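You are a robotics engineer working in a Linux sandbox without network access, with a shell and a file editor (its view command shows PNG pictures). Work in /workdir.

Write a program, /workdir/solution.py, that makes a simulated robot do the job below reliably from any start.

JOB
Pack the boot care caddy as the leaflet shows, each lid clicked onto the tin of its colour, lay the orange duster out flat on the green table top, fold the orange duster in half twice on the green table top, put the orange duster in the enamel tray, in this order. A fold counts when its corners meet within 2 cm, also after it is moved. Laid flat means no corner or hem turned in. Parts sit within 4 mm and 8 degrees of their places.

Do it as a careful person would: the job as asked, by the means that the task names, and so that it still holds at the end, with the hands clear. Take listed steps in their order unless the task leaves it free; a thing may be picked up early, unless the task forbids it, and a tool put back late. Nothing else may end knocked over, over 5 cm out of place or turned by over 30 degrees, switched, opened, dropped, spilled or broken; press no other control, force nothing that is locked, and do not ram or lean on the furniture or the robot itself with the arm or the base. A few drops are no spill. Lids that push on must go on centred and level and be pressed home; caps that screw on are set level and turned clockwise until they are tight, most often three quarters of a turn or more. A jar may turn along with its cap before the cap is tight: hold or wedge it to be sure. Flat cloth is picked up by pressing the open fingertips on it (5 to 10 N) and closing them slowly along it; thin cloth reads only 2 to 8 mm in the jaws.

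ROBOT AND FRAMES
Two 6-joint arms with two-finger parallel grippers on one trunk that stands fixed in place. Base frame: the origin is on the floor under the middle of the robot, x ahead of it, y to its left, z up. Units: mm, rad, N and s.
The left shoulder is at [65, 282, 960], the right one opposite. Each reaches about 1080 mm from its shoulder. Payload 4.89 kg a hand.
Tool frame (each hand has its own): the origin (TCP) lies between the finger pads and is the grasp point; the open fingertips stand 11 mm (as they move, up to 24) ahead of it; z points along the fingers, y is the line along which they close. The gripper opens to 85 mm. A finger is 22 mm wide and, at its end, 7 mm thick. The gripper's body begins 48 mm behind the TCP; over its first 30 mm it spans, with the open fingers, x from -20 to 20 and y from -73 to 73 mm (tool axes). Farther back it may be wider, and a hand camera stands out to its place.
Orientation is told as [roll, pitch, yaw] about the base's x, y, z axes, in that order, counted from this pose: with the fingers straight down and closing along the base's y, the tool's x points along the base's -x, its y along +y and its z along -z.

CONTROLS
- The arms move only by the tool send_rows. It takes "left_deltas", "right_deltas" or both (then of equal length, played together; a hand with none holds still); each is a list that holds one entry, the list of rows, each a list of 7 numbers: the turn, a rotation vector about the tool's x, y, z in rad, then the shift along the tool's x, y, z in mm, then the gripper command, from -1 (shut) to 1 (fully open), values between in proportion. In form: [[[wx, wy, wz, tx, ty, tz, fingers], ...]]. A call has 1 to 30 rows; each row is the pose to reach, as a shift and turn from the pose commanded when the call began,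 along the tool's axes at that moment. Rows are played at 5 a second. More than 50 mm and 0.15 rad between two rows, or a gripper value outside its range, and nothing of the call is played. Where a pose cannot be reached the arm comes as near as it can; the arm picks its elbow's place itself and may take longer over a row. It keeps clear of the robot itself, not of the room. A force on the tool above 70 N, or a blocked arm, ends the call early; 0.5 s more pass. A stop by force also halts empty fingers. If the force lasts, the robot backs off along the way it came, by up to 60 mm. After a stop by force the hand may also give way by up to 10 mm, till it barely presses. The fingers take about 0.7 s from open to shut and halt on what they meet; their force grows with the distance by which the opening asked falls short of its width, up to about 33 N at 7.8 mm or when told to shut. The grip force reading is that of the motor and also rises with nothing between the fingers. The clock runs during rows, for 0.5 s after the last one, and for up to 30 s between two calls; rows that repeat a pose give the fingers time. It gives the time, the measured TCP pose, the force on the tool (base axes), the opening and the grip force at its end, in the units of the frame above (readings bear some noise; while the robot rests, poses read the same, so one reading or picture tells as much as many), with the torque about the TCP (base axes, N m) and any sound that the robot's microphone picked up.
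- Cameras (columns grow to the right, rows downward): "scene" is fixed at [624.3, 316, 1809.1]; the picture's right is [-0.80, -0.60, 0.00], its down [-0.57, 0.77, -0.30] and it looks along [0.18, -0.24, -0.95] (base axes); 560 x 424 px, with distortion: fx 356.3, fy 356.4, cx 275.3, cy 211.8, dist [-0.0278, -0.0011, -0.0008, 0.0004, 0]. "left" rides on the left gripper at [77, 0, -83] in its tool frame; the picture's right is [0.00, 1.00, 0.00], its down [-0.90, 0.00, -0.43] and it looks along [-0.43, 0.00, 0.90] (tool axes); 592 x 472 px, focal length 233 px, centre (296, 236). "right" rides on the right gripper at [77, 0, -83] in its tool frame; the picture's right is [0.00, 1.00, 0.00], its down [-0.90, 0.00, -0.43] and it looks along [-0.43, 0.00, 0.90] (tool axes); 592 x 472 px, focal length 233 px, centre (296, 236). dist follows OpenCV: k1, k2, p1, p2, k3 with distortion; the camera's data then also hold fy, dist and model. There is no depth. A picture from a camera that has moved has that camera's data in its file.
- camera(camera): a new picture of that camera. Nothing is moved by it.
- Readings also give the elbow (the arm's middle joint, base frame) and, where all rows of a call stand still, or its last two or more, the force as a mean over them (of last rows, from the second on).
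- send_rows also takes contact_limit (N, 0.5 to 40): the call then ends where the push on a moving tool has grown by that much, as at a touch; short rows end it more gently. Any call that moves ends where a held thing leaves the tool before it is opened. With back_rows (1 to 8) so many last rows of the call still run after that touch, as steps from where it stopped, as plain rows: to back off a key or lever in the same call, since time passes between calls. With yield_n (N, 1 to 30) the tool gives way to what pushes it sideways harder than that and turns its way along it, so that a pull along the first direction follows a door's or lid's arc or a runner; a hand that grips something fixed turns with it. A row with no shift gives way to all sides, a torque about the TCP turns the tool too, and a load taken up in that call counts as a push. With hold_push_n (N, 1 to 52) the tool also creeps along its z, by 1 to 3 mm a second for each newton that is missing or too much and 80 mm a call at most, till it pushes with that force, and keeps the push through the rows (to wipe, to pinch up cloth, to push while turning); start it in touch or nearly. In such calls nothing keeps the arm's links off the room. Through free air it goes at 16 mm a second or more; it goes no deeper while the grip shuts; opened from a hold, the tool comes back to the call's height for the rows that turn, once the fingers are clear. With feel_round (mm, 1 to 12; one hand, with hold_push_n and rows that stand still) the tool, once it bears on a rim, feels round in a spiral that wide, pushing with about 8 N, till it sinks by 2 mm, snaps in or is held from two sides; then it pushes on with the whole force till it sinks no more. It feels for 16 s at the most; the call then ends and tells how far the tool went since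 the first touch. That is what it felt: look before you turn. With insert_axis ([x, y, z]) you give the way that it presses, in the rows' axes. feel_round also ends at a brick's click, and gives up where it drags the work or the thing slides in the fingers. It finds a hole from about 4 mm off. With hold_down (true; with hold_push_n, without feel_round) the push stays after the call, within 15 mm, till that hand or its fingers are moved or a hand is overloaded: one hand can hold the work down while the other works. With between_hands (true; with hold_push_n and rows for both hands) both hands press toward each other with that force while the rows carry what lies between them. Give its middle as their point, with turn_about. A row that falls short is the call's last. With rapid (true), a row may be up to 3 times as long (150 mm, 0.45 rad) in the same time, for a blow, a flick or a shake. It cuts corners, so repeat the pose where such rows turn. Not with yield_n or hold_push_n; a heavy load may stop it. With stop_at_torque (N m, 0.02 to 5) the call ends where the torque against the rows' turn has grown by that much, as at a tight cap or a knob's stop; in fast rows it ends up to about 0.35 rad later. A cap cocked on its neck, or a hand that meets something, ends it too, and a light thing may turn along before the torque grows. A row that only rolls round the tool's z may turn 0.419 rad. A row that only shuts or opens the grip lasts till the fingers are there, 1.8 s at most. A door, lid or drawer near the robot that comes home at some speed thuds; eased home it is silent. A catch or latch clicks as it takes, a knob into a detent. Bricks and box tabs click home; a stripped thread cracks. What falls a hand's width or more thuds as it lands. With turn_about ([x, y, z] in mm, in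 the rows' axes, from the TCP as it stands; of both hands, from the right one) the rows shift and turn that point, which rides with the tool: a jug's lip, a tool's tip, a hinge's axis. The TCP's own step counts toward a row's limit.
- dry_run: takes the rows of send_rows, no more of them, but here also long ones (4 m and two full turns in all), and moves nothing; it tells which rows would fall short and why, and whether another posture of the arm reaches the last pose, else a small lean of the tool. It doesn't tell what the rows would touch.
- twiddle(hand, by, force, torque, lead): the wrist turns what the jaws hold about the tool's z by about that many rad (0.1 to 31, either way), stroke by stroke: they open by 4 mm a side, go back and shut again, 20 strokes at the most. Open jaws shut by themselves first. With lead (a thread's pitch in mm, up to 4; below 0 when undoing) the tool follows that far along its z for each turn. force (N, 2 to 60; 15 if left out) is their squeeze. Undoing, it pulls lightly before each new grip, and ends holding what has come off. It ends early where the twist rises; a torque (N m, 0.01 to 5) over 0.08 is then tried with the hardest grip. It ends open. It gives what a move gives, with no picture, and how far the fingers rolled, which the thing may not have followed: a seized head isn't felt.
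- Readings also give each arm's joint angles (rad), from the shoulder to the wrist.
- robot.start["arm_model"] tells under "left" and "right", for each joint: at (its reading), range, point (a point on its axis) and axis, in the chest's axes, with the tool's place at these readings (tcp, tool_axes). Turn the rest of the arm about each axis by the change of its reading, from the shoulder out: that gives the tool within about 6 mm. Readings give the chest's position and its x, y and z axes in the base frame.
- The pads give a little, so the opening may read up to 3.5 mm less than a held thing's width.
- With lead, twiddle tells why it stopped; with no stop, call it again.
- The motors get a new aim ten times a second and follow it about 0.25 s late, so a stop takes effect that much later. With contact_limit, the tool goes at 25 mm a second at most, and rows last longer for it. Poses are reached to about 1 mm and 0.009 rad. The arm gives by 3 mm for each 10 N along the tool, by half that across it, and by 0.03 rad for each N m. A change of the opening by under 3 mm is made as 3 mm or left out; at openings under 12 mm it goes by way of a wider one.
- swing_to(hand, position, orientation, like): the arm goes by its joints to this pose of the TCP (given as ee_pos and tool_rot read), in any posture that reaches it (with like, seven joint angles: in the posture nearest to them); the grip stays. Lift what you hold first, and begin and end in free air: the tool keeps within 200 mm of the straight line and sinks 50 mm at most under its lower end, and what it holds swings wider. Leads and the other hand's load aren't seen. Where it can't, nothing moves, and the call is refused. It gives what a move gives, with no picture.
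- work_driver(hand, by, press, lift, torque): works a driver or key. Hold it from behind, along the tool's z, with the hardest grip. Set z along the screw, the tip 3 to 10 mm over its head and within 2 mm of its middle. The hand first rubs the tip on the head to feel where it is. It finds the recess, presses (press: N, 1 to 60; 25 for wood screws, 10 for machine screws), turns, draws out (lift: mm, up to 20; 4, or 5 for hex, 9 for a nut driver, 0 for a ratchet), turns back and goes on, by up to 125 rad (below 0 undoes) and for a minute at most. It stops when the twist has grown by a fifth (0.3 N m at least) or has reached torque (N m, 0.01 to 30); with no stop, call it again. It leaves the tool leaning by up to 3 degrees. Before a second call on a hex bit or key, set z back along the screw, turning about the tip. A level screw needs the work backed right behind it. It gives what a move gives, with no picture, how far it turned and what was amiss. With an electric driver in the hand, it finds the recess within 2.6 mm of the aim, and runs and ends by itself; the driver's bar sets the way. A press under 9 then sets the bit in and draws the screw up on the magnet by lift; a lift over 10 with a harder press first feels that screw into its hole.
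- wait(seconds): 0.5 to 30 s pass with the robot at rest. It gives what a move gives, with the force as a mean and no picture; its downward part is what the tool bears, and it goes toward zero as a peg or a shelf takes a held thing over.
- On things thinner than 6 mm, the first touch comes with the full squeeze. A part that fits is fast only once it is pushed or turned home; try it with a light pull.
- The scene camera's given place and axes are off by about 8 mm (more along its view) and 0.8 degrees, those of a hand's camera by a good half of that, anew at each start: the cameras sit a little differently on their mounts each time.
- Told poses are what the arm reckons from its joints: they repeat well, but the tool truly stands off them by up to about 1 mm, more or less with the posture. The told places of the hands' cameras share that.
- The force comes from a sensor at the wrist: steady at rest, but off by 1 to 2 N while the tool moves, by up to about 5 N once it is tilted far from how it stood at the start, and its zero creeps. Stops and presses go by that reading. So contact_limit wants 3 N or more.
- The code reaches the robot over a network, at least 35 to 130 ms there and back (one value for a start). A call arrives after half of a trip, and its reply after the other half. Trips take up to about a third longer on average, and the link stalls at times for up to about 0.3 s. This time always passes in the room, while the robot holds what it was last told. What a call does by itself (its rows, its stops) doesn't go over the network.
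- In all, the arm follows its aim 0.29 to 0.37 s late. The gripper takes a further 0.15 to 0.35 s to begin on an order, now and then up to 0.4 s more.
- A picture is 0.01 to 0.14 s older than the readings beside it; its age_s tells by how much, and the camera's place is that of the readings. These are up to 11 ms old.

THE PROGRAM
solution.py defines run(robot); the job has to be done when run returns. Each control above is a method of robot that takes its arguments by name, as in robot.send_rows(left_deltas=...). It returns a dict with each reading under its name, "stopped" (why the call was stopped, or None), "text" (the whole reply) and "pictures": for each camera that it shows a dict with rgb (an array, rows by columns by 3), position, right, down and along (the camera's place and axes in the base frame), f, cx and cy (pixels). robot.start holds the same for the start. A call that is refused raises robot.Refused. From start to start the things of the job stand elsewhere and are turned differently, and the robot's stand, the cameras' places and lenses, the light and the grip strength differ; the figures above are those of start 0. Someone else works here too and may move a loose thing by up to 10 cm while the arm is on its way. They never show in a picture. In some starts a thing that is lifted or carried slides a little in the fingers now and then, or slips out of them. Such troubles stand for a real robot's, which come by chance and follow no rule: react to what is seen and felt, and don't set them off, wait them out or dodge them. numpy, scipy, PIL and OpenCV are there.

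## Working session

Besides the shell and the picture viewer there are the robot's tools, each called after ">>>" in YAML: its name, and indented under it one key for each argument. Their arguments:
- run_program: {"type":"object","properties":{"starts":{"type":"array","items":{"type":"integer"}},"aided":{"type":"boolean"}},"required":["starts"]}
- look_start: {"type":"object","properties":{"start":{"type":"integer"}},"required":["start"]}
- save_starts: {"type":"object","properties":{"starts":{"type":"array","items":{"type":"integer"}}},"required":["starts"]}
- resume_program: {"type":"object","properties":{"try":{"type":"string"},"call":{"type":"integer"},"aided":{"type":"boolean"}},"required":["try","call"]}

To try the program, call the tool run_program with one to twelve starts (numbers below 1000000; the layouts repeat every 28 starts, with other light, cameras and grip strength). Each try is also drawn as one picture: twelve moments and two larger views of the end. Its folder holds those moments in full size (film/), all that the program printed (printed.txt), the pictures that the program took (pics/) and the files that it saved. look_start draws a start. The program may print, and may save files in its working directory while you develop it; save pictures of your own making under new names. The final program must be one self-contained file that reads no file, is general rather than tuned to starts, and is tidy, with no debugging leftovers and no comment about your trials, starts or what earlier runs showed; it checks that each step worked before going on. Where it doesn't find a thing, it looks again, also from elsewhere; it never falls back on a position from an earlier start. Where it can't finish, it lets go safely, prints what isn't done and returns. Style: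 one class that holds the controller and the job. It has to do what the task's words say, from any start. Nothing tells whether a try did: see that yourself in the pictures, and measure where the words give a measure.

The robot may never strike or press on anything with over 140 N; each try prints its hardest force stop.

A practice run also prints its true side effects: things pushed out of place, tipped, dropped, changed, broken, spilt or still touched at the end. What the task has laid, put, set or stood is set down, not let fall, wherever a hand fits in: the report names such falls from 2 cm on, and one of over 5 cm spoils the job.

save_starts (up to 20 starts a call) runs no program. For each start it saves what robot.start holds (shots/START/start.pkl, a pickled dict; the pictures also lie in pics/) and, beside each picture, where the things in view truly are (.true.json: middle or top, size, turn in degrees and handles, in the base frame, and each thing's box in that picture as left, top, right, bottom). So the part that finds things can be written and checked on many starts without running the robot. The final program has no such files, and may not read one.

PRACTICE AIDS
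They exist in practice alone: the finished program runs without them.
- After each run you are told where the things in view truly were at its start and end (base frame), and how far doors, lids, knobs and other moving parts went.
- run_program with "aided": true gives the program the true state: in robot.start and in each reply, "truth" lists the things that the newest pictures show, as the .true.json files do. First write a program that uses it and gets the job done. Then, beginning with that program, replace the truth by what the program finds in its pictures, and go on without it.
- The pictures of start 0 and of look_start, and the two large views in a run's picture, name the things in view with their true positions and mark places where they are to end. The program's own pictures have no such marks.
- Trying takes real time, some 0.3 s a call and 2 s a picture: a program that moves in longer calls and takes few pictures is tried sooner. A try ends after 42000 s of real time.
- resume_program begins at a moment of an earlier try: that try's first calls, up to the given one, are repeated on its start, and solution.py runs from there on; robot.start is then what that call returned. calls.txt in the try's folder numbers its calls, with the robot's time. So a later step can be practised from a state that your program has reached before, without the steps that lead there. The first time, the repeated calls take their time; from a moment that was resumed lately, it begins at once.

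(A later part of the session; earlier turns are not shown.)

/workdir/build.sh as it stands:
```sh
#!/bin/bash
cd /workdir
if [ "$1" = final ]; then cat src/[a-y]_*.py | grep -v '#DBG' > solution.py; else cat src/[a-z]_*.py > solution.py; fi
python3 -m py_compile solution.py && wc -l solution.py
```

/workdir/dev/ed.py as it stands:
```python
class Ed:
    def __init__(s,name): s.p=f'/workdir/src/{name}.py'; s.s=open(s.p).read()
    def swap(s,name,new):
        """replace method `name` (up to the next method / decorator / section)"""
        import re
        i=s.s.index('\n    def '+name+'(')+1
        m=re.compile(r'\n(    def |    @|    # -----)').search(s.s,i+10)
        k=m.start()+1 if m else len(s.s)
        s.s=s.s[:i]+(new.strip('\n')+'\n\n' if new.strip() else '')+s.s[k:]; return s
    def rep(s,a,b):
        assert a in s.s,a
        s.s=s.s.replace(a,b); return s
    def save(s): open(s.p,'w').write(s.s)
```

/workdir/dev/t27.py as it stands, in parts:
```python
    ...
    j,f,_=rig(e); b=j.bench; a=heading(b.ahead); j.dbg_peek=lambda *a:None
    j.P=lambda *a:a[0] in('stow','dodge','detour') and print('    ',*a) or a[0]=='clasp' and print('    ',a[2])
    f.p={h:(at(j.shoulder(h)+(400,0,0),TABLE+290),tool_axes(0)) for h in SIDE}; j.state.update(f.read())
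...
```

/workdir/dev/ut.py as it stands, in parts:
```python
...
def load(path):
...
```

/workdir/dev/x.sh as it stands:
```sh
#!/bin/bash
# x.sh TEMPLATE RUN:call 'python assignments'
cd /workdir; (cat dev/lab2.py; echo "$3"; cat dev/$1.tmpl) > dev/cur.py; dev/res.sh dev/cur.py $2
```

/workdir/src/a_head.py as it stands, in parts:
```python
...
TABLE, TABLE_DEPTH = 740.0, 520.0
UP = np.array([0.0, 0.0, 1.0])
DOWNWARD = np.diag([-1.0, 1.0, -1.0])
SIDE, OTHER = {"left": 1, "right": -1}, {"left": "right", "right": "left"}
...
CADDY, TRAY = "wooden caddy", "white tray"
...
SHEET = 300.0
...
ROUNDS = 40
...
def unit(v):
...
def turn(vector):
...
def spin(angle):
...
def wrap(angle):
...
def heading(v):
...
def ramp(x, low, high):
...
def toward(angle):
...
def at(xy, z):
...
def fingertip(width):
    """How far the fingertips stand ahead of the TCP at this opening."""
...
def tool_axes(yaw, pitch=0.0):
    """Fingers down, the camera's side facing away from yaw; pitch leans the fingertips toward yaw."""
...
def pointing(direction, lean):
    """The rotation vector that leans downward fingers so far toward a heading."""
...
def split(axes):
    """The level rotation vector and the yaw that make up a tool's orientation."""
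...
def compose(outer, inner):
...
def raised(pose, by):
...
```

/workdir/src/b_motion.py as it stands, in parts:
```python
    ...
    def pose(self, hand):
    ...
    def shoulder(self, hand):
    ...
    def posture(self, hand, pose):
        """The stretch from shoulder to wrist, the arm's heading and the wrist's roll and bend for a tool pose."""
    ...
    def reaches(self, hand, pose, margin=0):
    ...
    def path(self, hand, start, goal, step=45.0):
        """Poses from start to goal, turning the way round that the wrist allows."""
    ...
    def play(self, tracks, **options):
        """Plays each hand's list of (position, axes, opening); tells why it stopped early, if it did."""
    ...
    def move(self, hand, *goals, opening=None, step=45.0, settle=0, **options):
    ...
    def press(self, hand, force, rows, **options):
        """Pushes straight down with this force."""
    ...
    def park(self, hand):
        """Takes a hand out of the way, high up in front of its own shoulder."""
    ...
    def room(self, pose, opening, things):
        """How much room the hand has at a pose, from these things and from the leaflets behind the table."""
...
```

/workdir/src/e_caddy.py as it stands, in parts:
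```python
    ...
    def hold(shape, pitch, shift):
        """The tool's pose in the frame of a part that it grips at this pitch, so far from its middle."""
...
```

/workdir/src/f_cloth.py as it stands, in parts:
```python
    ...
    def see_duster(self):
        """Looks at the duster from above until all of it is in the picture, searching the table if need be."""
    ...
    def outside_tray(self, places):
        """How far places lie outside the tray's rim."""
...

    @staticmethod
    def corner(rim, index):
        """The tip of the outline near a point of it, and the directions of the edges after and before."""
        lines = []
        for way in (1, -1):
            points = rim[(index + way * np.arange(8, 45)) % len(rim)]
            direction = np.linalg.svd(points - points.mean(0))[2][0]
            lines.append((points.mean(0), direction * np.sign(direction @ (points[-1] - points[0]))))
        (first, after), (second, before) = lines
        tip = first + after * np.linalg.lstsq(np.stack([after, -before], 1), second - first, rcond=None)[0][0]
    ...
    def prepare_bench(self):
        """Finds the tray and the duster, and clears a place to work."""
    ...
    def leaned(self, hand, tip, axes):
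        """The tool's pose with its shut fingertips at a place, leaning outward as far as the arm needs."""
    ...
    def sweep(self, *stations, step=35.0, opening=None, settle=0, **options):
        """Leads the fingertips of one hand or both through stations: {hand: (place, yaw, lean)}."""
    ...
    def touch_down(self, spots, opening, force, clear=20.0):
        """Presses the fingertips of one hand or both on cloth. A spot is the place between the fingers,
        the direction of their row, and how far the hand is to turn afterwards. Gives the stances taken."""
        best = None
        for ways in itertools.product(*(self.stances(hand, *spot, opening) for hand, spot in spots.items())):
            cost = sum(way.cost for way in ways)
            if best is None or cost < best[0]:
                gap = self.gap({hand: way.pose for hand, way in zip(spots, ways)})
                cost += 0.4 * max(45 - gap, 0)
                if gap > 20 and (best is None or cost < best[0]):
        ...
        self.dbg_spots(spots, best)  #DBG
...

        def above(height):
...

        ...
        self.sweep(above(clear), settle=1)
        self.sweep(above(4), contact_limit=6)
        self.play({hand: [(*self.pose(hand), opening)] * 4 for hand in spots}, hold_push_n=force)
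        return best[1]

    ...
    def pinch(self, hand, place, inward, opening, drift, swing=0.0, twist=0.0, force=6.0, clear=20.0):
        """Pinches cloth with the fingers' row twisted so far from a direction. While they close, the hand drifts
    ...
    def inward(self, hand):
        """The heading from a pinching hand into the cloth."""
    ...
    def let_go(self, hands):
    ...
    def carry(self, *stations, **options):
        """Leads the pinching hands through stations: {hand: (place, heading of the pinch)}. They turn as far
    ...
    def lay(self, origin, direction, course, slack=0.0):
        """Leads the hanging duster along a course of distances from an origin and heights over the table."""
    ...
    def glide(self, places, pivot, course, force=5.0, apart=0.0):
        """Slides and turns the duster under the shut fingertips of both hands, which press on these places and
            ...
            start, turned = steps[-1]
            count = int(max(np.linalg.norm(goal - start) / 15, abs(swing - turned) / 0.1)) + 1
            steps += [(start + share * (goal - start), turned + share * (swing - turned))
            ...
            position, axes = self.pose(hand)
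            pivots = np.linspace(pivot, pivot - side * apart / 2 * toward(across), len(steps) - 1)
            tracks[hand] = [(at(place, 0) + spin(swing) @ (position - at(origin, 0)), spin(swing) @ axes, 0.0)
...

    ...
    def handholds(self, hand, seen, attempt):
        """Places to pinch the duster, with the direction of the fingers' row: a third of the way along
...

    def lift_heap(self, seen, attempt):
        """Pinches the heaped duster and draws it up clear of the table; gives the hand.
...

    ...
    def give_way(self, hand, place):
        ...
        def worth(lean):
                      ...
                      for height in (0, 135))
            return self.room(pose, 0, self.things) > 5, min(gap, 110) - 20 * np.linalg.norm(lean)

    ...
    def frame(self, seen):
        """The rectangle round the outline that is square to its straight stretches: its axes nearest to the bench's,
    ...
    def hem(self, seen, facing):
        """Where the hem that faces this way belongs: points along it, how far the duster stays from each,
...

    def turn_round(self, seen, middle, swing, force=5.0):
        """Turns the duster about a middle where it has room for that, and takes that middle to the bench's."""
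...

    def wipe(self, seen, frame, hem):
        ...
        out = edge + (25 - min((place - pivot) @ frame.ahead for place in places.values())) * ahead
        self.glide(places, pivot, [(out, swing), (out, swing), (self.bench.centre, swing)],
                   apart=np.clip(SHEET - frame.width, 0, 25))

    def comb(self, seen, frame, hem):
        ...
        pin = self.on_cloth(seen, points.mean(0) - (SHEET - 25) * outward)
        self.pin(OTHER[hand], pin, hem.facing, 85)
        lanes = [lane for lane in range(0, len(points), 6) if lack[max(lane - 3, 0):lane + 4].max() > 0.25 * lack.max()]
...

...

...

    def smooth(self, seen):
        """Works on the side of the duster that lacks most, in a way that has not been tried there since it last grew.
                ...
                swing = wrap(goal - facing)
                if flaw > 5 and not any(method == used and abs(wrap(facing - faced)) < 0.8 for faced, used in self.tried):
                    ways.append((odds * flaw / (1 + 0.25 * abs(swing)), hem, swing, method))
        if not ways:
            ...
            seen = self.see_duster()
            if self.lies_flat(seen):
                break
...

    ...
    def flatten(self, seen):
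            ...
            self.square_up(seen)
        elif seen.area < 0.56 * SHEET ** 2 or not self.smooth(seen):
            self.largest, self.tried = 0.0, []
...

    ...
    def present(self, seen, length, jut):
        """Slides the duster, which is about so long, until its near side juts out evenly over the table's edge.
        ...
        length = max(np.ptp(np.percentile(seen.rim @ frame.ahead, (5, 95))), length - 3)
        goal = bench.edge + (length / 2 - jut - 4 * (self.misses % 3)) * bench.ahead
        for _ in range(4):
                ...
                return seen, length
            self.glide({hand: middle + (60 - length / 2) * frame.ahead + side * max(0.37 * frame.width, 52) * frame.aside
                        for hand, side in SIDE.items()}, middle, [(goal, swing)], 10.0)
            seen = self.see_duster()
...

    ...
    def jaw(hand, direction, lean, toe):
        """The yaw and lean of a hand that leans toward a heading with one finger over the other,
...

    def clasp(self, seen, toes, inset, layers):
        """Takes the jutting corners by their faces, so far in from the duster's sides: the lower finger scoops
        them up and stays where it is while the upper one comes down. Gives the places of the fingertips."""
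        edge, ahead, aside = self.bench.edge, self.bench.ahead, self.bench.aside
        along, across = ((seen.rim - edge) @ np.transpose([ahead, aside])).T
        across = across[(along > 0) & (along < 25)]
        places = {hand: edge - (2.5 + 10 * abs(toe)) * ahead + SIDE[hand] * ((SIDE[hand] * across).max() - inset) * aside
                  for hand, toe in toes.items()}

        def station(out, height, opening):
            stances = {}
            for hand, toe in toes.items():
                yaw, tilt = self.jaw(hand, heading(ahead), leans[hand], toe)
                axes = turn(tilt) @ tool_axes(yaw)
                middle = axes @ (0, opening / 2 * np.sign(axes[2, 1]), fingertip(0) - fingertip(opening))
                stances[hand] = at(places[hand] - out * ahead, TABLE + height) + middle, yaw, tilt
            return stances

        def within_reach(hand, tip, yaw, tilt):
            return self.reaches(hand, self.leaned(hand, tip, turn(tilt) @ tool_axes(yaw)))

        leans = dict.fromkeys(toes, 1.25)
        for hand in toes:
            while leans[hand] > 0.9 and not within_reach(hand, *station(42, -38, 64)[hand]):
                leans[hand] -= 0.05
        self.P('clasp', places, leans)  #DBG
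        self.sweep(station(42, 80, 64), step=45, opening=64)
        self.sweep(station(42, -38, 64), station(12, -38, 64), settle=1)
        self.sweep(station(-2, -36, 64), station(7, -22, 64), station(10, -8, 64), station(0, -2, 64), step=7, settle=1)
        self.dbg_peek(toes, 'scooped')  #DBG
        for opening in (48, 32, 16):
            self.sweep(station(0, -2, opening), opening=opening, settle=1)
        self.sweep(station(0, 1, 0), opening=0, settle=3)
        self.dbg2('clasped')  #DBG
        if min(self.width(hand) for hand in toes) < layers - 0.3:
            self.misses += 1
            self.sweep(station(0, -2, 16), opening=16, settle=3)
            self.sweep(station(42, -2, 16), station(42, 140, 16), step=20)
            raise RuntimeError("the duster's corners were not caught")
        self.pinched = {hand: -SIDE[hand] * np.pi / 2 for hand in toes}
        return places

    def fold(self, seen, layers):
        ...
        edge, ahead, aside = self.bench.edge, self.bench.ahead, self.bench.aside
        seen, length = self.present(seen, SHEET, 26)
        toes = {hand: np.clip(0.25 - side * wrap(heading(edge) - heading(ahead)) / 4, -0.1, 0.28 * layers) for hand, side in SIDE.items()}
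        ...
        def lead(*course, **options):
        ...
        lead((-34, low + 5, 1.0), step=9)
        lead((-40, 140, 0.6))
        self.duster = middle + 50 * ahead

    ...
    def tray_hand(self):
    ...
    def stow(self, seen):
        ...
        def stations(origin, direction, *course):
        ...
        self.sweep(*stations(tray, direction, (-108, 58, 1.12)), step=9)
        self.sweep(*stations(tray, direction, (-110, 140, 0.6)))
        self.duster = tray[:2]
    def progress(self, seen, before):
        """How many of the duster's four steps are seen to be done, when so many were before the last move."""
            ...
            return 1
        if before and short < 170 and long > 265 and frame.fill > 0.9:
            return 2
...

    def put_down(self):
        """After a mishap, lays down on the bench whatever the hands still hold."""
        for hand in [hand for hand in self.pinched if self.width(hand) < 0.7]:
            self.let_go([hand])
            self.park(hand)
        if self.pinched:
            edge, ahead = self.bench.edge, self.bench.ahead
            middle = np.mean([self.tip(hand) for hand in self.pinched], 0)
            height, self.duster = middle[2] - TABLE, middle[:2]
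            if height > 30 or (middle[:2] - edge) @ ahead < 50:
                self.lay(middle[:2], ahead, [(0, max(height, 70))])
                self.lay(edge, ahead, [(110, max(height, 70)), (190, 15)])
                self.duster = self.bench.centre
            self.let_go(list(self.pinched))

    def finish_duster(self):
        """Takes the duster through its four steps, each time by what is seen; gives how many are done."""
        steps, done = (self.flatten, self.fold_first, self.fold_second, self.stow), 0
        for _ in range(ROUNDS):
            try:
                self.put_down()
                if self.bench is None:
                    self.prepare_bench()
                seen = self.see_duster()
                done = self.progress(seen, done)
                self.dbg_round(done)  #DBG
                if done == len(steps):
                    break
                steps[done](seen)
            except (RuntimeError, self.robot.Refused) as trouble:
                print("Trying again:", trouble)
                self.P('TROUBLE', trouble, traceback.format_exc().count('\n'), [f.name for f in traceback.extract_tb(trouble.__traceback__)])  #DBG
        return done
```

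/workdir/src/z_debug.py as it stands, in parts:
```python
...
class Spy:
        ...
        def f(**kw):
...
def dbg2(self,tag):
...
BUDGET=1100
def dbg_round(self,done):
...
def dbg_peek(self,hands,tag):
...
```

```bash
cd /workdir && cp -r src src_ctx11 && cat > /tmp/e1.py <<'EOF'
import sys; sys.path.insert(0,'dev')
from ed import Ed
e=Ed('f_cloth')
e.swap('clasp','''
    def clasp(self, seen, toes, inset, layers):
        """Takes the jutting corners by their faces, so far in from the duster's sides. The lower finger scoops
        the hem up, the upper one comes down to leave a slit, and both stroke outward to uncurl loose corners
        before they shut. Gives the places of the fingertips."""
        edge, ahead, aside = self.bench.edge, self.bench.ahead, self.bench.aside
        along, across = ((seen.rim - edge) @ np.transpose([ahead, aside])).T
        across = across[(along > 0) & (along < 25)]
        places = {hand: edge - (3.5 + 10 * abs(toe)) * ahead + SIDE[hand] * ((SIDE[hand] * across).max() - inset) * aside
                  for hand, toe in toes.items()}
        strokes = {hand: SIDE[hand] * aside * (layers == 1 or hand == self.tray_hand()) for hand in toes}
        leans, stroke, slit = dict.fromkeys(toes, 1.25), 44, 5 + 2 * layers

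        def station(out, height, opening, inward):
            stances = {}
            for hand, toe in toes.items():
                yaw, tilt = self.jaw(hand, heading(ahead), leans[hand], toe)
                axes = turn(tilt) @ tool_axes(yaw)
                middle = axes @ (0, opening / 2 * np.sign(axes[2, 1]), fingertip(0) - fingertip(opening))
                stances[hand] = at(places[hand] - out * ahead - inward * strokes[hand], TABLE + height) + middle, yaw, tilt
            return stances

        def lowest():
            return {hand: self.leaned(hand, tip, turn(tilt) @ tool_axes(yaw))
                    for hand, (tip, yaw, tilt) in station(42, -40, 64, stroke).items()}

        for hand in toes:
            while leans[hand] > 0.9 and not self.reaches(hand, lowest()[hand]):
                leans[hand] -= 0.05
        while stroke and self.gap(lowest()) < 16:
            stroke -= 4
        self.P('clasp', places, leans, stroke)  #DBG
        self.sweep(station(42, 80, 64, stroke), step=45, opening=64)
        self.sweep(station(42, -40, 64, stroke), station(12, -40, 64, stroke), settle=1)
        self.sweep(*(station(*spot, 64, stroke) for spot in ((0, -38), (2, -22), (4, -10), (8, -1))), step=7, settle=1)
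        self.dbg_peek(toes, 'scooped')  #DBG
        for opening in (48, 32, 18, slit):
            self.sweep(station(9, 0, opening, stroke), opening=opening, settle=1)
        self.dbg_peek(toes, 'slit')  #DBG
        self.sweep(station(2, 0, slit, stroke / 2), station(0, 0, slit, 0), step=6, settle=1)
        self.dbg_peek(toes, 'stroked')  #DBG
        self.sweep(station(0, 1, 0, 0), opening=0, settle=3)
        self.dbg2('clasped')  #DBG
        if not all(layers - 0.3 < self.width(hand) < 1.1 * layers + 2.2 for hand in toes):
            self.sweep(station(0, 0, 26, 0), opening=26, settle=3)
            self.sweep(station(42, 0, 26, 0), station(42, 140, 26, 0), step=20)
            raise RuntimeError("the duster's corners were not caught")
        self.pinched = {hand: -SIDE[hand] * np.pi / 2 for hand in toes}
        return places
''')
e.rep('''        lead((-40, 140, 0.6))
''','''        lead((-40, 140, 0.6), opening=60)
''')
e.rep("(-110, 140, 0.6)))","(-110, 140, 0.6)), opening=60)")
e.rep("self.present(seen, SHEET, 26)","self.present(seen, SHEET, 28)")
e.rep("jut - 4 * (self.misses % 3)","jut - 5 * (self.misses % 3)")
e.rep('''        self.sweep(above(4), contact_limit=6)
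        self.play({hand: [(*self.pose(hand), opening)] * 4 for hand in spots}, hold_push_n=force)''','''        self.sweep(above(2), contact_limit=6)
        self.play({hand: [(*self.pose(hand), opening)] * 4 for hand in spots}, hold_push_n=min(force, 6))''')
e.rep('''            count = int(max(np.linalg.norm(goal - start) / 15, abs(swing - turned) / 0.1)) + 1''',
'''            count = int(max(np.linalg.norm(goal - start) / 15, abs(swing - turned) / 0.1, apart / 10)) + 1''')
e.rep('''            pivots = np.linspace(pivot, pivot - side * apart / 2 * toward(across), len(steps) - 1)''',
'''            pivots = pivot - side * apart / 2 * np.outer(ramp(np.arange(1, len(steps)), 0, 0.75 * len(steps)), toward(across))''')
e.swap('pin','''
    def pin(self, hand, place, direction, opening, force):
        """Holds something down at a place with the fingertips, which lean toward a heading to leave the other hand room."""
        stance = direction, pointing(direction, 0.55)
        tip = at(place, TABLE + 6) + (fingertip(0) - fingertip(opening)) * (turn(stance[1]) @ -UP)
        self.sweep({hand: (tip + at(-50 * toward(direction), 140), *stance)}, {hand: (tip + 20 * UP, *stance)},
                   opening=opening, step=45, settle=1)
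        self.sweep({hand: (tip, *stance)}, contact_limit=5)
        self.press(hand, min(force, 7), 3, hold_down=True)
        self.press(hand, force, 3, hold_down=True)
        self.dbg2('pinned')  #DBG
''')
e.rep("self.pin(OTHER[hand], pin, hem.facing, 85)","self.pin(OTHER[hand], pin, hem.facing, 85, 7)")
e.swap('lift_heap','''
    def steady_tray(self, hand, seen, place):
        """Holds the tray down where the duster may have caught on its rim, if that leaves the other hand
        room at a place; tells whether it does."""
        tray = self.things[TRAY][0]
        outward = unit((tray - self.shoulder(hand))[:2])
        spot, direction = tray[:2] - 25 * outward, heading(outward)
        poses = {hand: self.leaned(hand, at(spot, TABLE), turn(pointing(direction, 0.55)) @ tool_axes(direction))}
        gap = min(self.gap({**poses, OTHER[hand]: self.leaned(OTHER[hand], at(place, TABLE + height), DOWNWARD)})
                  for height in (0, 160))
        self.P('steady', self.outside_tray(seen.rim).min(), gap)  #DBG
        if self.outside_tray(seen.rim).min() > 15 or gap < 35 or np.linalg.norm(tray - self.shoulder(hand)) > 1110 or self.misses:
            return False
        self.sweep({OTHER[hand]: (at(place + 40 * unit(place - spot), TABLE + 160), 0.0, np.zeros(3))}, step=45)
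        self.pin(hand, spot, direction, 0, 30)
        return True

    def lift_heap(self, seen, attempt):
        """Pinches the heaped duster and draws it up clear of the table; gives the hand."""
        hand = min(SIDE, key=lambda hand: np.linalg.norm(seen.centre - self.shoulder(hand)[:2]))
        self.park(OTHER[hand])
        holds = self.handholds(hand, seen, attempt)
        if not holds:
            raise RuntimeError("the hands cannot get at the duster")
        place, along, drift = holds[attempt // 2 % len(holds)]
        steadied = self.steady_tray(OTHER[hand], seen, place)
        if not self.pinch(hand, place, along, 46, drift, clear=45):
            raise RuntimeError("the duster was not caught")
        place = self.tip(hand)
        self.carry({hand: (at(place, TABLE + 170), self.inward(hand))}, step=18)
        self.carry({hand: (at(place, TABLE + 400), self.inward(hand))})
        if steadied:
            self.move(OTHER[hand], raised(self.pose(OTHER[hand]), 60))
        self.park(OTHER[hand])
        return hand
''')
e.rep('''            return self.room(pose, 0, self.things) > 5, min(gap, 110) - 20 * np.linalg.norm(lean)''',
'''            free = self.room(pose, 0, self.things) > 5 and self.gap({hand: pose}) > 15
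            return free, min(gap, 110) - 20 * np.linalg.norm(lean)''')
e.rep('''    def turn_round(self, seen''','''    @staticmethod
    def slack(seen, places):
        """How far two hands that press on the open duster may draw apart before it is taut between them."""
        row = heading(places["left"] - places["right"])
        along, beside = ((seen.rim - places["right"]) @ spin(row)[:2, :2]).T
        width = np.ptp(along[abs(beside) < 5])
        return np.clip(SHEET + 2 - width, 0, 25) if width > 0.6 * SHEET else 0.0

    def turn_round(self, seen''')
e.rep('''        self.glide(places, pivot, [(out, swing), (out, swing), (self.bench.centre, swing)],
                   apart=np.clip(SHEET - frame.width, 0, 25))''','''        self.glide(places, pivot, [(out, swing), (out, swing), (self.bench.centre, swing)], apart=self.slack(seen, places))''')
e.rep('''            self.glide({hand: middle + (60 - length / 2) * frame.ahead + side * max(0.37 * frame.width, 52) * frame.aside
                        for hand, side in SIDE.items()}, middle, [(goal, swing)], 10.0)''',
'''            places = {hand: middle + (60 - length / 2) * frame.ahead + side * max(0.37 * frame.width, 52) * frame.aside
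                      for hand, side in SIDE.items()}
            self.glide(places, middle, [(goal, swing)], 5.0 if frame.width > 200 else 10.0, self.slack(seen, places))''')
e.swap('lies_flat','''
    def sharp_corners(self, seen):
        return [corner for corner in self.corners(seen.rim) if corner.blunt < 6]

    def lies_flat(self, seen):
        """Tells whether the duster shows its full size and four sharp corners."""
        tips = np.array([corner.tip for corner in self.sharp_corners(seen)])
        return len(tips) == 4 and seen.area > 0.94 * SHEET ** 2 and all(
            np.linalg.norm(tips - np.roll(tips, step, 0), axis=1).min() > 0.955 * SHEET * np.sqrt(step) for step in (1, 2))

    def tauten(self, seen):
        """Draws the pleats out of the shortest hem of a duster whose corners all lie open; tells whether it did."""
        corners = [corner for corner in self.sharp_corners(seen) if abs(corner.angle - np.pi / 2) < 0.25]
        if len(corners) != 4 or seen.area < 0.88 * SHEET ** 2:
            return False
        pair = min(zip(corners, corners[1:] + corners[:1]), key=lambda pair: np.linalg.norm(pair[0].tip - pair[1].tip))
        spots = sorted((corner.tip + 50 * corner.inward for corner in pair), key=heading)
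        places, middle = dict(zip(("right", "left"), spots)), np.mean(spots, 0)
        facing = heading(middle - seen.centre)
        if self.was_tried(facing, self.tauten) or min((spots - self.bench.edge) @ self.bench.ahead) < 20:
            return False
        self.tried.append((facing, self.tauten))
        self.P('SMOOTH', 'tauten', round(np.degrees(facing)), 'swing', round(self.slack(seen, places)))  #DBG
        self.glide(places, middle, [(middle, 0.0)], 4.0, self.slack(seen, places) + 3)
        self.duster = seen.centre
        return True
''')
e.rep('''    def smooth(self, seen):''','''    def was_tried(self, facing, method):
        return any(method == used and abs(wrap(facing - faced)) < 0.8 for faced, used in self.tried)

    def smooth(self, seen):''')
e.rep("not any(method == used and abs(wrap(facing - faced)) < 0.8 for faced, used in self.tried):\n                    ways","not self.was_tried(facing, method):\n                    ways")
e.rep("or not self.smooth(seen):","or not (self.tauten(seen) or self.smooth(seen)):")
e.rep("if before and short < 170 and long > 265 and frame.fill > 0.9:","if before and short < 162 and long > 265 and frame.fill > (0.9 if juts else 0.942):")
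e.swap('put_down','''
    def put_down(self):
        """After a mishap, lays down on the bench whatever the hands still hold."""
        for hand in [hand for hand in self.pinched if self.width(hand) < 0.7]:
            self.let_go([hand])
            self.park(hand)
        if not self.pinched:
            return
        edge, ahead, aside = self.bench.edge, self.bench.ahead, self.bench.aside
        middle = np.mean([self.tip(hand) for hand in self.pinched], 0)
        height, self.duster = middle[2] - TABLE, middle[:2]
        try:
            if height > 30 or (middle[:2] - edge) @ ahead < 50:
                origin = edge + np.clip((middle[:2] - edge) @ aside, -100, 100) * aside
                self.lay(middle[:2], ahead, [(0, max(height, 70))])
                self.lay(origin, ahead, [(110, max(height, 70)), (190, 15)])
                self.duster = self.bench.centre
        except RuntimeError:
            self.sweep({hand: (at(self.tip(hand), TABLE + 30), *split(self.pose(hand)[1])[::-1]) for hand in self.pinched},
                       contact_limit=5)
        finally:
            self.let_go(list(self.pinched))
''')
e.swap('finish_duster','''
    def finish_duster(self):
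        """Takes the duster through its four steps, each time by what is seen; gives how many are done.
        Where a step keeps failing, it begins anew."""
        steps, done = (self.flatten, self.fold_first, self.fold_second, self.stow), 0
        for _ in range(ROUNDS):
            try:
                self.put_down()
                if self.bench is None:
                    self.prepare_bench()
                seen = self.see_duster()
                done = self.progress(seen, done if self.misses < 3 else 0)
                self.dbg_round(done)  #DBG
                if done == len(steps):
                    break
                steps[done](seen)
                self.misses = 0
            except (RuntimeError, self.robot.Refused) as trouble:
                self.P('TROUBLE', trouble, 0, [f.name for f in traceback.extract_tb(trouble.__traceback__)])  #DBG
                self.misses += 1
                if self.misses > (8 if self.duster is not None else 1):
                    print("Giving up:", trouble)
                    break
        return done
''')
e.save()
EOF
python3 /tmp/e1.py && ./build.sh && cd dev && sed -i "s/a\[0\]=='clasp' and print('    ',a\[2\])/a[0]=='clasp' and print('    ',a[2:])/" t27.py && timeout 550 python3 t27.py 2>&1 | cut -c1-170 | head -90
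```

```text
2209 solution.py
058_start196 0 [592.  52.] [ 726.29 -228.65  740.  ] 84.0
     ({'left': 1.2, 'right': 1.25}, 44)
 fold1: ok time 58s gap 126 cpu 1.5 [('left', 19, 350, 1.5, 4.7)]
     detour [0. 0.]
 turn: ok time 24s gap 44 cpu 0.3 
     ({'left': 1.25, 'right': 1.25}, 44)
 fold2: ok time 61s gap 20 cpu 1.5 
     ({'right': 1.25}, 44)
     stow [45.   39.45] 0.09688152689111895
 stow: ok time 76s gap 20 cpu 1.0 
058_start197 1 [592.  -4.] [ 726.9  -347.67  740.  ] 89.0
     ({'left': 1.25, 'right': 1.25}, 44)
 fold1: ok time 58s gap 126 cpu 1.5 
     detour [0. 0.]
 turn: ok time 24s gap 48 cpu 0.3 
     ({'left': 1.25, 'right': 1.25}, 44)
 fold2: ok time 60s gap 20 cpu 1.6 
     ({'right': 1.25}, 44)
     stow [45.   44.09] 0.015810158425377807
 stow: ok time 75s gap 20 cpu 1.0 
058_start201 5 [592.  36.] [ 728.98 -257.85  740.  ] 74.0
     ({'left': 1.2, 'right': 1.25}, 44)
 fold1: ok time 58s gap 126 cpu 1.6 
     detour [0. 0.]
 turn: ok time 24s gap 44 cpu 0.3 
     ({'left': 1.25, 'right': 1.25}, 44)
 fold2: ok time 61s gap 20 cpu 1.6 
     ({'right': 1.25}, 44)
     stow [45.   29.24] 0.275089138149486
 stow: ok time 77s gap 20 cpu 1.0 
058_start203 7 [592.  -0.] [ 745.26 -375.69  740.  ] 99.0
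     ({'left': 1.25, 'right': 1.25}, 44)
 fold1: ok time 58s gap 126 cpu 1.5 
     detour [0. 0.]
 turn: ok time 24s gap 48 cpu 0.3 
     ({'left': 1.25, 'right': 1.25}, 44)
 fold2: ok time 61s gap 20 cpu 1.6 
     ({'right': 1.25}, 44)
     stow [45.   53.71] 0.15199467085531282
 stow: ok time 75s gap 20 cpu 1.1 [('right', 26, 400, -2.8, 3.4), ('right', 27, 400, -2.8, 3.4), ('right', 28, 380, -2.9, 3.2), ('right', 28, 390, -2.9, 3.3)]
058_start205 9 [592.95  -0.99] [ 737.43 -313.05  740.  ] 101.0
     ({'left': 1.25, 'right': 1.25}, 44)
 fold1: ok time 58s gap 126 cpu 1.5 
     detour [0. 0.]
 turn: ok time 24s gap 48 cpu 0.3 
     ({'left': 1.25, 'right': 1.25}, 44)
 fold2: ok time 60s gap 20 cpu 1.6 
     ({'right': 1.25}, 44)
     stow [45.29 56.09] 0.18848132984817845
 stow: ok time 74s gap 20 cpu 1.1 [('right', 27, 370, -2.8, 3.3), ('right', 27, 370, -2.8, 3.4), ('right', 27, 380, -2.8, 3.4), ('right', 28, 360, -2.9, 3.1)]
058_start207 11 [592.  -0.] [ 738.77 -307.49  740.  ] 81.0
     ({'left': 1.25, 'right': 1.25}, 44)
 fold1: ok time 58s gap 126 cpu 1.5 
     detour [-11.   0.]
 turn: ok time 24s gap 48 cpu 0.3 
     ({'left': 1.25, 'right': 1.25}, 44)
 fold2: ok time 61s gap 20 cpu 1.6 
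     ({'right': 1.25}, 44)
     stow [45.   35.96] 0.15776237148262418
 stow: ok time 78s gap 20 cpu 1.1 
058_start212 16 [512.39  94.95] [922.3  227.04 740.  ] 7.0
     ({'left': 1.25, 'right': 1.25}, 44)
 fold1: ok time 56s gap 35 cpu 1.6 
     detour [0. 0.]
 turn: FAIL the arms would meet ['fold_second', 'turn_round', 'glide', 'play'] time 20s gap 48 cpu 0.3 
     ({'left': 1.25, 'right': 1.25}, 44)
 fold2: ok time 43s gap 21 cpu 1.3 
     ({'left': 1.25}, 44)
     stow [ 44.77 141.61] 1.6901836190972255
 stow: FAIL left row 1 17 0.21 ['stow', 'sweep', 'play', 'send_rows'] time 68s gap 39 cpu 1.4 [('left', 24, 820, -1.3, 1.6), ('left', 25, 820, -1.3, 1.6), ('left', 26, 83
058_start215 19 [592. 104.] [ 715.18 -183.32  740.  ] 84.0
     ({'left': 1.0999999999999999, 'right': 1.25}, 44)
 fold1: ok time 58s gap 126 cpu 1.5 
     detour [0. 0.]
 turn: ok time 25s gap 38 cpu 0.3 
     ({'left': 1.15, 'right': 1.25}, 44)
 fold2: ok time 61s gap 20 cpu 1.6 
     ({'right': 1.25}, 44)
     stow [45.   38.82] 0.1078831409796912
 stow: ok time 76s gap 20 cpu 1.0 
058_start219 23 [592.  16.] [ 727.01 -311.03  740.  ] 85.0
     ({'left': 1.25, 'right': 1.25}, 44)
 fold1: ok time 58s gap 126 cpu 1.5 [('left', 19, 370, 1.5, 4.7)]
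     detour [0. 0.]
 turn: ok time 24s gap 46 cpu 0.3 
     ({'left': 1.25, 'right': 1.25}, 44)
 fold2: ok time 61s gap 20 cpu 1.6 
     ({'right': 1.25}, 44)
     stow [45.   40.43] 0.07981748339369332
 stow: ok time 78s gap 20 cpu 1.1 
```

```bash
cd /workdir && cat > /tmp/e2.py <<'EOF'
import sys; sys.path.insert(0,'dev')
from ed import Ed
e=Ed('f_cloth')
e.rep('''    def touch_down(self, spots, opening, force, clear=20.0):
        """Presses the fingertips of one hand or both on cloth. A spot is the place between the fingers,
        the direction of their row, and how far the hand is to turn afterwards. Gives the stances taken."""''',
'''    def touch_down(self, spots, opening, force, clear=20.0, later=()):
        """Presses the fingertips of one hand or both on cloth, standing so that the later moves of both are possible.
        A spot is the place between the fingers, the direction of their row, and how far the hand is to turn afterwards.
        Gives the stances taken."""''')
e.rep('''                gap = self.gap({hand: way.pose for hand, way in zip(spots, ways)})
''','''                gap = min(self.gap({hand: compose(move, way.pose) for hand, way in zip(spots, ways)})
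                          for move in ((np.zeros(3), np.eye(3)), *later))
''')
e.rep('''        self.touch_down({hand: (place, toward(across + np.pi / 2), course[-1][1]) for hand, place in places.items()}, 0.0, force)
''','''        self.touch_down({hand: (place, toward(across + np.pi / 2), course[-1][1]) for hand, place in places.items()}, 0.0, force,
                        later=[(at(goal, 0) - spin(swing) @ at(pivot, 0), spin(swing)) for goal, swing in course[-2:]])
''')
e.rep('''            tip, yaw, tilt = stations(tray, direction, (100, 225, 0))[0][hand]
            reach, _, roll, _ = self.posture(hand, (tip + fingertip(0) * UP, turn(tilt) @ tool_axes(yaw)))
            return max(reach - 806, 0) / 60 + abs(direction - diagonal) + 9 * (abs(roll) > 2.7)
''','''            cost = abs(direction - diagonal)
            for station in stations(tray, direction, (100, 225, 0), (-108, 58, 1.12)):
                tip, yaw, tilt = station[hand]
                tool = turn(tilt) @ tool_axes(yaw)
                reach, _, roll, _ = self.posture(hand, (tip - fingertip(0) * tool[:, 2], tool))
                cost += max(reach - 806, 0) / 60 + 9 * (abs(roll) > 2.95)
            return cost
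''')
e.save()
e=Ed('b_motion')
e.rep('''        tracks = {hand: track + track[-1:] * (count - len(track)) for hand, track in tracks.items()}
        if not''','''        tracks = self.subdivide({hand: track + track[-1:] * (count - len(track)) for hand, track in tracks.items()})
        if not''')
e.rep("for first in range(0, count, 30):","for first in range(0, max(map(len, tracks.values())), 30):")
e.rep('''    def play(self''','''    def subdivide(self, tracks):
        """The tracks, with rows put in wherever a step is longer than the robot takes."""
        fine = {hand: [(*self.pose(hand), None)] for hand in tracks}
        for rows in zip(*tracks.values()):
            steps = [(*done[-1][:2], row[0] - done[-1][0], Rotation.from_matrix(row[1] @ done[-1][1].T).as_rotvec(), row[2])
                     for done, row in zip(fine.values(), rows)]
            count = 1 + int(max(max(np.linalg.norm(step[2]) / 49.5, np.linalg.norm(step[3]) / 0.147) for step in steps))
            for done, (position, axes, shift, twist, opening) in zip(fine.values(), steps):
                done += [(position + share * shift, turn(share * twist) @ axes, opening) for share in np.arange(1, count + 1) / count]
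        return {hand: track[1:] for hand, track in fine.items()}

    def play(self''')
e.save()
EOF
python3 /tmp/e2.py && ./build.sh && cd dev && timeout 550 python3 t27.py 2>&1 | cut -c1-170 | grep -v -E "detour|'right': 1.25}, 44" | head -90; python3 - <<'P'
import pickle
s=pickle.load(open('/workdir/shots/0/start.pkl','rb'))
print([ (j['at'],j['range']) for j in s['arm_model']['right']['joints']] if 'joints' in s['arm_model']['right'] else s['arm_model']['right'])
P
```

```text
2227 solution.py
058_start196 0 [592.  52.] [ 726.29 -228.65  740.  ] 84.0
 fold1: ok time 58s gap 126 cpu 1.4 [('left', 19, 350, 1.5, 4.7)]
 turn: ok time 24s gap 44 cpu 0.3 
 fold2: ok time 61s gap 20 cpu 1.5 
     stow [45.   39.45] 0.09688152689111895
 stow: ok time 76s gap 20 cpu 1.1 
058_start197 1 [592.  -4.] [ 726.9  -347.67  740.  ] 89.0
 fold1: ok time 58s gap 126 cpu 1.6 
 turn: ok time 24s gap 48 cpu 0.3 
 fold2: ok time 60s gap 20 cpu 1.7 
     stow [45.   44.09] 0.015810158425377807
 stow: ok time 75s gap 20 cpu 1.1 
058_start201 5 [592.  36.] [ 728.98 -257.85  740.  ] 74.0
 fold1: ok time 58s gap 126 cpu 1.4 
 turn: ok time 24s gap 44 cpu 0.2 
 fold2: ok time 61s gap 20 cpu 1.5 
     stow [45.   29.24] 0.275089138149486
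 stow: ok time 77s gap 20 cpu 1.0 
058_start203 7 [592.  -0.] [ 745.26 -375.69  740.  ] 99.0
 fold1: ok time 58s gap 126 cpu 1.5 
 turn: ok time 24s gap 48 cpu 0.3 
 fold2: ok time 61s gap 20 cpu 1.6 
     stow [45.   53.71] 0.15199467085531282
 stow: ok time 75s gap 20 cpu 1.0 [('right', 26, 400, -2.8, 3.4), ('right', 27, 400, -2.8, 3.4), ('right', 28, 380, -2.9, 3.2), ('right', 28, 390, -2.9, 3.3)]
058_start205 9 [592.95  -0.99] [ 737.43 -313.05  740.  ] 101.0
 fold1: ok time 58s gap 126 cpu 1.5 
 turn: ok time 24s gap 48 cpu 0.2 
 fold2: ok time 60s gap 20 cpu 1.6 
     stow [45.29 56.09] 0.18848132984817845
 stow: ok time 74s gap 20 cpu 1.0 [('right', 27, 370, -2.8, 3.3), ('right', 27, 370, -2.8, 3.4), ('right', 27, 380, -2.8, 3.4), ('right', 28, 360, -2.9, 3.1)]
058_start207 11 [592.  -0.] [ 738.77 -307.49  740.  ] 81.0
 fold1: ok time 58s gap 126 cpu 1.5 
 turn: ok time 24s gap 48 cpu 0.3 
 fold2: ok time 61s gap 20 cpu 1.6 
     stow [45.   35.96] 0.15776237148262418
 stow: ok time 78s gap 20 cpu 1.1 
058_start212 16 [512.39  94.95] [922.3  227.04 740.  ] 7.0
 fold1: ok time 56s gap 35 cpu 1.5 
 turn: ok time 24s gap 46 cpu 0.4 
 fold2: ok time 67s gap 21 cpu 1.8 
     ({'left': 1.25}, 44)
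     stow [44.77 51.61] 1.8394510888164068
 stow: ok time 72s gap 42 cpu 1.4 
058_start215 19 [592. 104.] [ 715.18 -183.32  740.  ] 84.0
 fold1: ok time 58s gap 126 cpu 1.6 
 turn: ok time 25s gap 38 cpu 0.3 
 fold2: ok time 61s gap 20 cpu 1.7 
     stow [45.   38.82] 0.1078831409796912
 stow: ok time 76s gap 20 cpu 1.2 
058_start219 23 [592.  16.] [ 727.01 -311.03  740.  ] 85.0
 fold1: ok time 58s gap 126 cpu 1.6 [('left', 19, 370, 1.5, 4.7)]
 turn: ok time 24s gap 46 cpu 0.3 
 fold2: ok time 61s gap 20 cpu 1.7 
     stow [45.   40.43] 0.07981748339369332
 stow: ok time 78s gap 20 cpu 1.2 
058_start222 26 [516. 144.] [956.33 314.04 740.  ] -0.0
 fold1: ok time 56s gap 51 cpu 1.6 
 turn: ok time 25s gap 48 cpu 0.4 
 fold2: ok time 68s gap 23 cpu 1.7 [('left', 22, 170, 0.2, 3.1)]
     ({'left': 1.25}, 44)
     stow [45.   44.61] 2.204695634170141
 stow: ok time 73s gap 46 cpu 1.3 
058_start223 27 [596. -64.] [ 725.13 -399.34  740.  ] 89.0
     ({'left': 1.25, 'right': 1.15}, 44)
 fold1: ok time 58s gap 126 cpu 1.6 
 turn: ok time 23s gap 43 cpu 0.3 
 fold2: ok time 60s gap 20 cpu 1.7 
     ({'right': 1.2}, 44)
     stow [45.  44.4] 0.010518033296230911
 stow: ok time 75s gap 20 cpu 1.1 [('right', 28, 320, -2.8, 3.4), ('right', 28, 330, -2.8, 3.1), ('right', 28, 330, -2.8, 3.3), ('right', 28, 350, -2.8, 3.0)]
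{'at': [0.1946, 0.13544, 0.0, 1.58319, 1.7202, 1.56992, 0.19443], 'range': [[-2.96706, 2.96706], [-1.65806, 1.95477], [0.0, 0.0], [0.03491, 2.86234], [-1.15192, 4.76475], [-2.96706, 2.96706], [-3.05433, 3.05433]], 'point': [[60.0, -420.0, 0.0], [33.3, -284.6, 0.0], [33.3, -284.6, 0.0], [115.0, -402.0, 421.1], [495.4, -327.1, 363.3], [470.8, -202.5, 363.3], [569.1, -183.0, 263.5]], 'axis': [[0.0, 0.0, 1.0], [-0.1933, 0.9811, 0.0], [0.0, 0.0, 0.0], [-0.1933, 0.9811, 0.0], [0.1933, -0.9811, 0.0], [-0.9811, -0.1933, -0.0015], [0.0013, 0.0011, -1.0]], 'slides': [False, False, False, False, False, False, False], 'tcp': [569.3, -182.9, 121.5], 'tool_axes': [[-1.0, 0.0, -0.0013], [0.0, 1.0, 0.0011], [0.0013, 0.0011, -1.0]]}
```

```bash
cd /workdir && grep ROUND runs/068_start225/dbg.txt | cut -c1-40 | head -4; dev/x.sh x29 "068_start225:240" 'NR=6; BEFORE=1'
```

```text
182 t=314 r=390 ROUND done 0 open 0.27 t
229 t=435 r=814 ROUND done 0 open 0.96 t
240 t=463 r=868 ROUND done 1 open 0.98 t
264 t=514 r=936 ROUND done 1 open 0.99 t
```

>>> resume_program:
  try: "068_start225"
  call: 240
  aided: true

```text
start 225: the program ran to its end; ended at 470 s after 4 calls; force stops 0; side effects: none; picture: runs/069_start225/film.png
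truly, at the start (base frame, mm): boot care caddy middle [957.0, 293.0, 753.0], turned -122.0 degrees; black polish tin middle [697.0, 294.0, 757.0], turned -1.0 degrees; red polish tin middle [669.0, 92.0, 757.0], turned -62.0 degrees; green polish tin middle [748.0, 166.0, 757.0], turned -89.0 degrees; black shoe brush middle [810.0, 232.0, 757.0], turned -88.0 degrees; yellow shoe brush middle [769.0, 386.0, 757.0], turned -92.0 degrees; leather oil bottle middle [864.0, 10.0, 777.0], turned 19.0 degrees; black tin lid middle [677.0, 193.0, 746.0], turned -95.0 degrees; red tin lid middle [643.0, 383.0, 746.0], turned -79.0 degrees; green tin lid middle [763.0, -64.0, 746.0], turned -130.0 degrees; orange duster middle [938.0, -393.0, 763.0], its own corners [[994.0, -317.0, 747.0], [1004.0, -378.0, 753.0], [832.0, -404.0, 741.0], [897.0, -298.0, 745.0]], 27% lying open; green table top top [850.0, -260.0, 740.0], turned -90.0 degrees; tray top [727.0, -347.0, 744.0], turned -91.0 degrees; enamel tray middle [727.0, -347.0, 752.0], turned -91.0 degrees
truly, at the end (base frame, mm): boot care caddy middle [958.0, 293.0, 753.0], turned -122.0 degrees; red polish tin middle [988.0, 302.0, 769.0], turned -52.0 degrees; green polish tin middle [954.0, 243.0, 769.0], turned -79.0 degrees; black shoe brush middle [958.0, 364.0, 769.0], turned 59.0 degrees; yellow shoe brush middle [897.0, 261.0, 769.0], turned -122.0 degrees; leather oil bottle middle [923.0, 193.0, 789.0], turned 81.0 degrees; black tin lid middle [1025.0, 359.0, 783.0], turned -71.0 degrees; red tin lid middle [988.0, 302.0, 783.0], turned -81.0 degrees; green tin lid middle [954.0, 243.0, 783.0], turned -91.0 degrees; orange duster middle [744.0, -7.0, 741.0], its own corners [[894.0, 136.0, 742.0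], [600.0, 136.0, 743.0], [596.0, -154.0, 741.0], [891.0, -150.0, 741.0]], 98% lying open; green table top top [850.0, -260.0, 740.0], turned -90.0 degrees; tray top [727.0, -347.0, 744.0], turned -91.0 degrees; enamel tray middle [727.0, -347.0, 752.0], turned -91.0 degrees
Traceback (most recent call last):
  File "solution.py", line 2224, in run
    experiment(j)
    ~~~~~~~~~~^^^
  File "solution.py", line 2245, in experiment
    j.park('right'); j.choose_bench(); j.loose=heading(-j.bench.ahead)
                     ~~~~~~~~~~~~~~^^
  File "solution.py", line 1328, in choose_bench
    facing=snap(heading(centre), heading(ahead)))
           ~~~~^^^^^^^^^^^^^^^^^^^^^^^^^^^^^^^^^
  File "solution.py", line 2231, in snap
    v=j.look(h); a,b,c,d=box
      ^^^^^^
AttributeError: 'numpy.float64' object has no attribute 'look'
```

```bash
cd /workdir && sed -i 's/\bsnap(/snapshot(/g' dev/lab2.py && cat > dev/x29.tmpl <<'EOF'
def experiment(j):
    global ROUNDS,BUDGET
    j.pinched={}; BUDGET=9999
    j.duster=j.bench.centre; j.loose=heading(-j.bench.ahead) if BEFORE<2 else heading(SIDE[j.tray_hand()]*j.bench.aside)
    prog=j.progress; first=[BEFORE]
    j.progress=lambda s,b:prog(s,first.pop() if first else b)
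    ROUNDS=NR
    j.P('DONE',j.finish_duster())
EOF
dev/x.sh x29 "068_start225:240" 'NR=6; BEFORE=1'
```

```text
(no output)
```

>>> resume_program:
  try: "068_start225"
  call: 240
  aided: true

```text
start 225: the program ran to its end; ended at 712 s after 126 calls; force stops 0; side effects: none; picture: runs/070_start225/film.png
truly, at the start (base frame, mm): boot care caddy middle [957.0, 293.0, 753.0], turned -122.0 degrees; black polish tin middle [697.0, 294.0, 757.0], turned -1.0 degrees; red polish tin middle [669.0, 92.0, 757.0], turned -62.0 degrees; green polish tin middle [748.0, 166.0, 757.0], turned -89.0 degrees; black shoe brush middle [810.0, 232.0, 757.0], turned -88.0 degrees; yellow shoe brush middle [769.0, 386.0, 757.0], turned -92.0 degrees; leather oil bottle middle [864.0, 10.0, 777.0], turned 19.0 degrees; black tin lid middle [677.0, 193.0, 746.0], turned -95.0 degrees; red tin lid middle [643.0, 383.0, 746.0], turned -79.0 degrees; green tin lid middle [763.0, -64.0, 746.0], turned -130.0 degrees; orange duster middle [938.0, -393.0, 763.0], its own corners [[994.0, -317.0, 747.0], [1004.0, -378.0, 753.0], [832.0, -404.0, 741.0], [897.0, -298.0, 745.0]], 27% lying open; green table top top [850.0, -260.0, 740.0], turned -90.0 degrees; tray top [727.0, -347.0, 744.0], turned -91.0 degrees; enamel tray middle [727.0, -347.0, 752.0], turned -91.0 degrees
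truly, at the end (base frame, mm): boot care caddy middle [958.0, 293.0, 753.0], turned -122.0 degrees; black polish tin middle [1025.0, 359.0, 769.0], turned 9.0 degrees; red polish tin middle [988.0, 302.0, 769.0], turned -52.0 degrees; green polish tin middle [954.0, 243.0, 769.0], turned -79.0 degrees; black shoe brush middle [958.0, 364.0, 769.0], turned 59.0 degrees; yellow shoe brush middle [897.0, 261.0, 769.0], turned -122.0 degrees; leather oil bottle middle [923.0, 193.0, 789.0], turned 81.0 degrees; black tin lid middle [1025.0, 359.0, 783.0], turned -71.0 degrees; red tin lid middle [988.0, 302.0, 783.0], turned -81.0 degrees; green tin lid middle [954.0, 243.0, 783.0], turned -91.0 degrees; orange duster middle [721.0, -351.0, 748.0], its own corners [[662.0, -428.0, 748.0], [667.0, -425.0, 753.0], [661.0, -434.0, 745.0], [659.0, -432.0, 746.0]], 27% lying open; green table top top [850.0, -260.0, 740.0], turned -90.0 degrees; tray top [727.0, -347.0, 744.0], turned -91.0 degrees; enamel tray middle [727.0, -347.0, 752.0], turned -91.0 degrees; rusty toothed disc middle [880.0, -590.0, 746.0], turned -90.0 degrees; toothed disc middle [790.0, -725.0, 854.0], turned -90.0 degrees
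```

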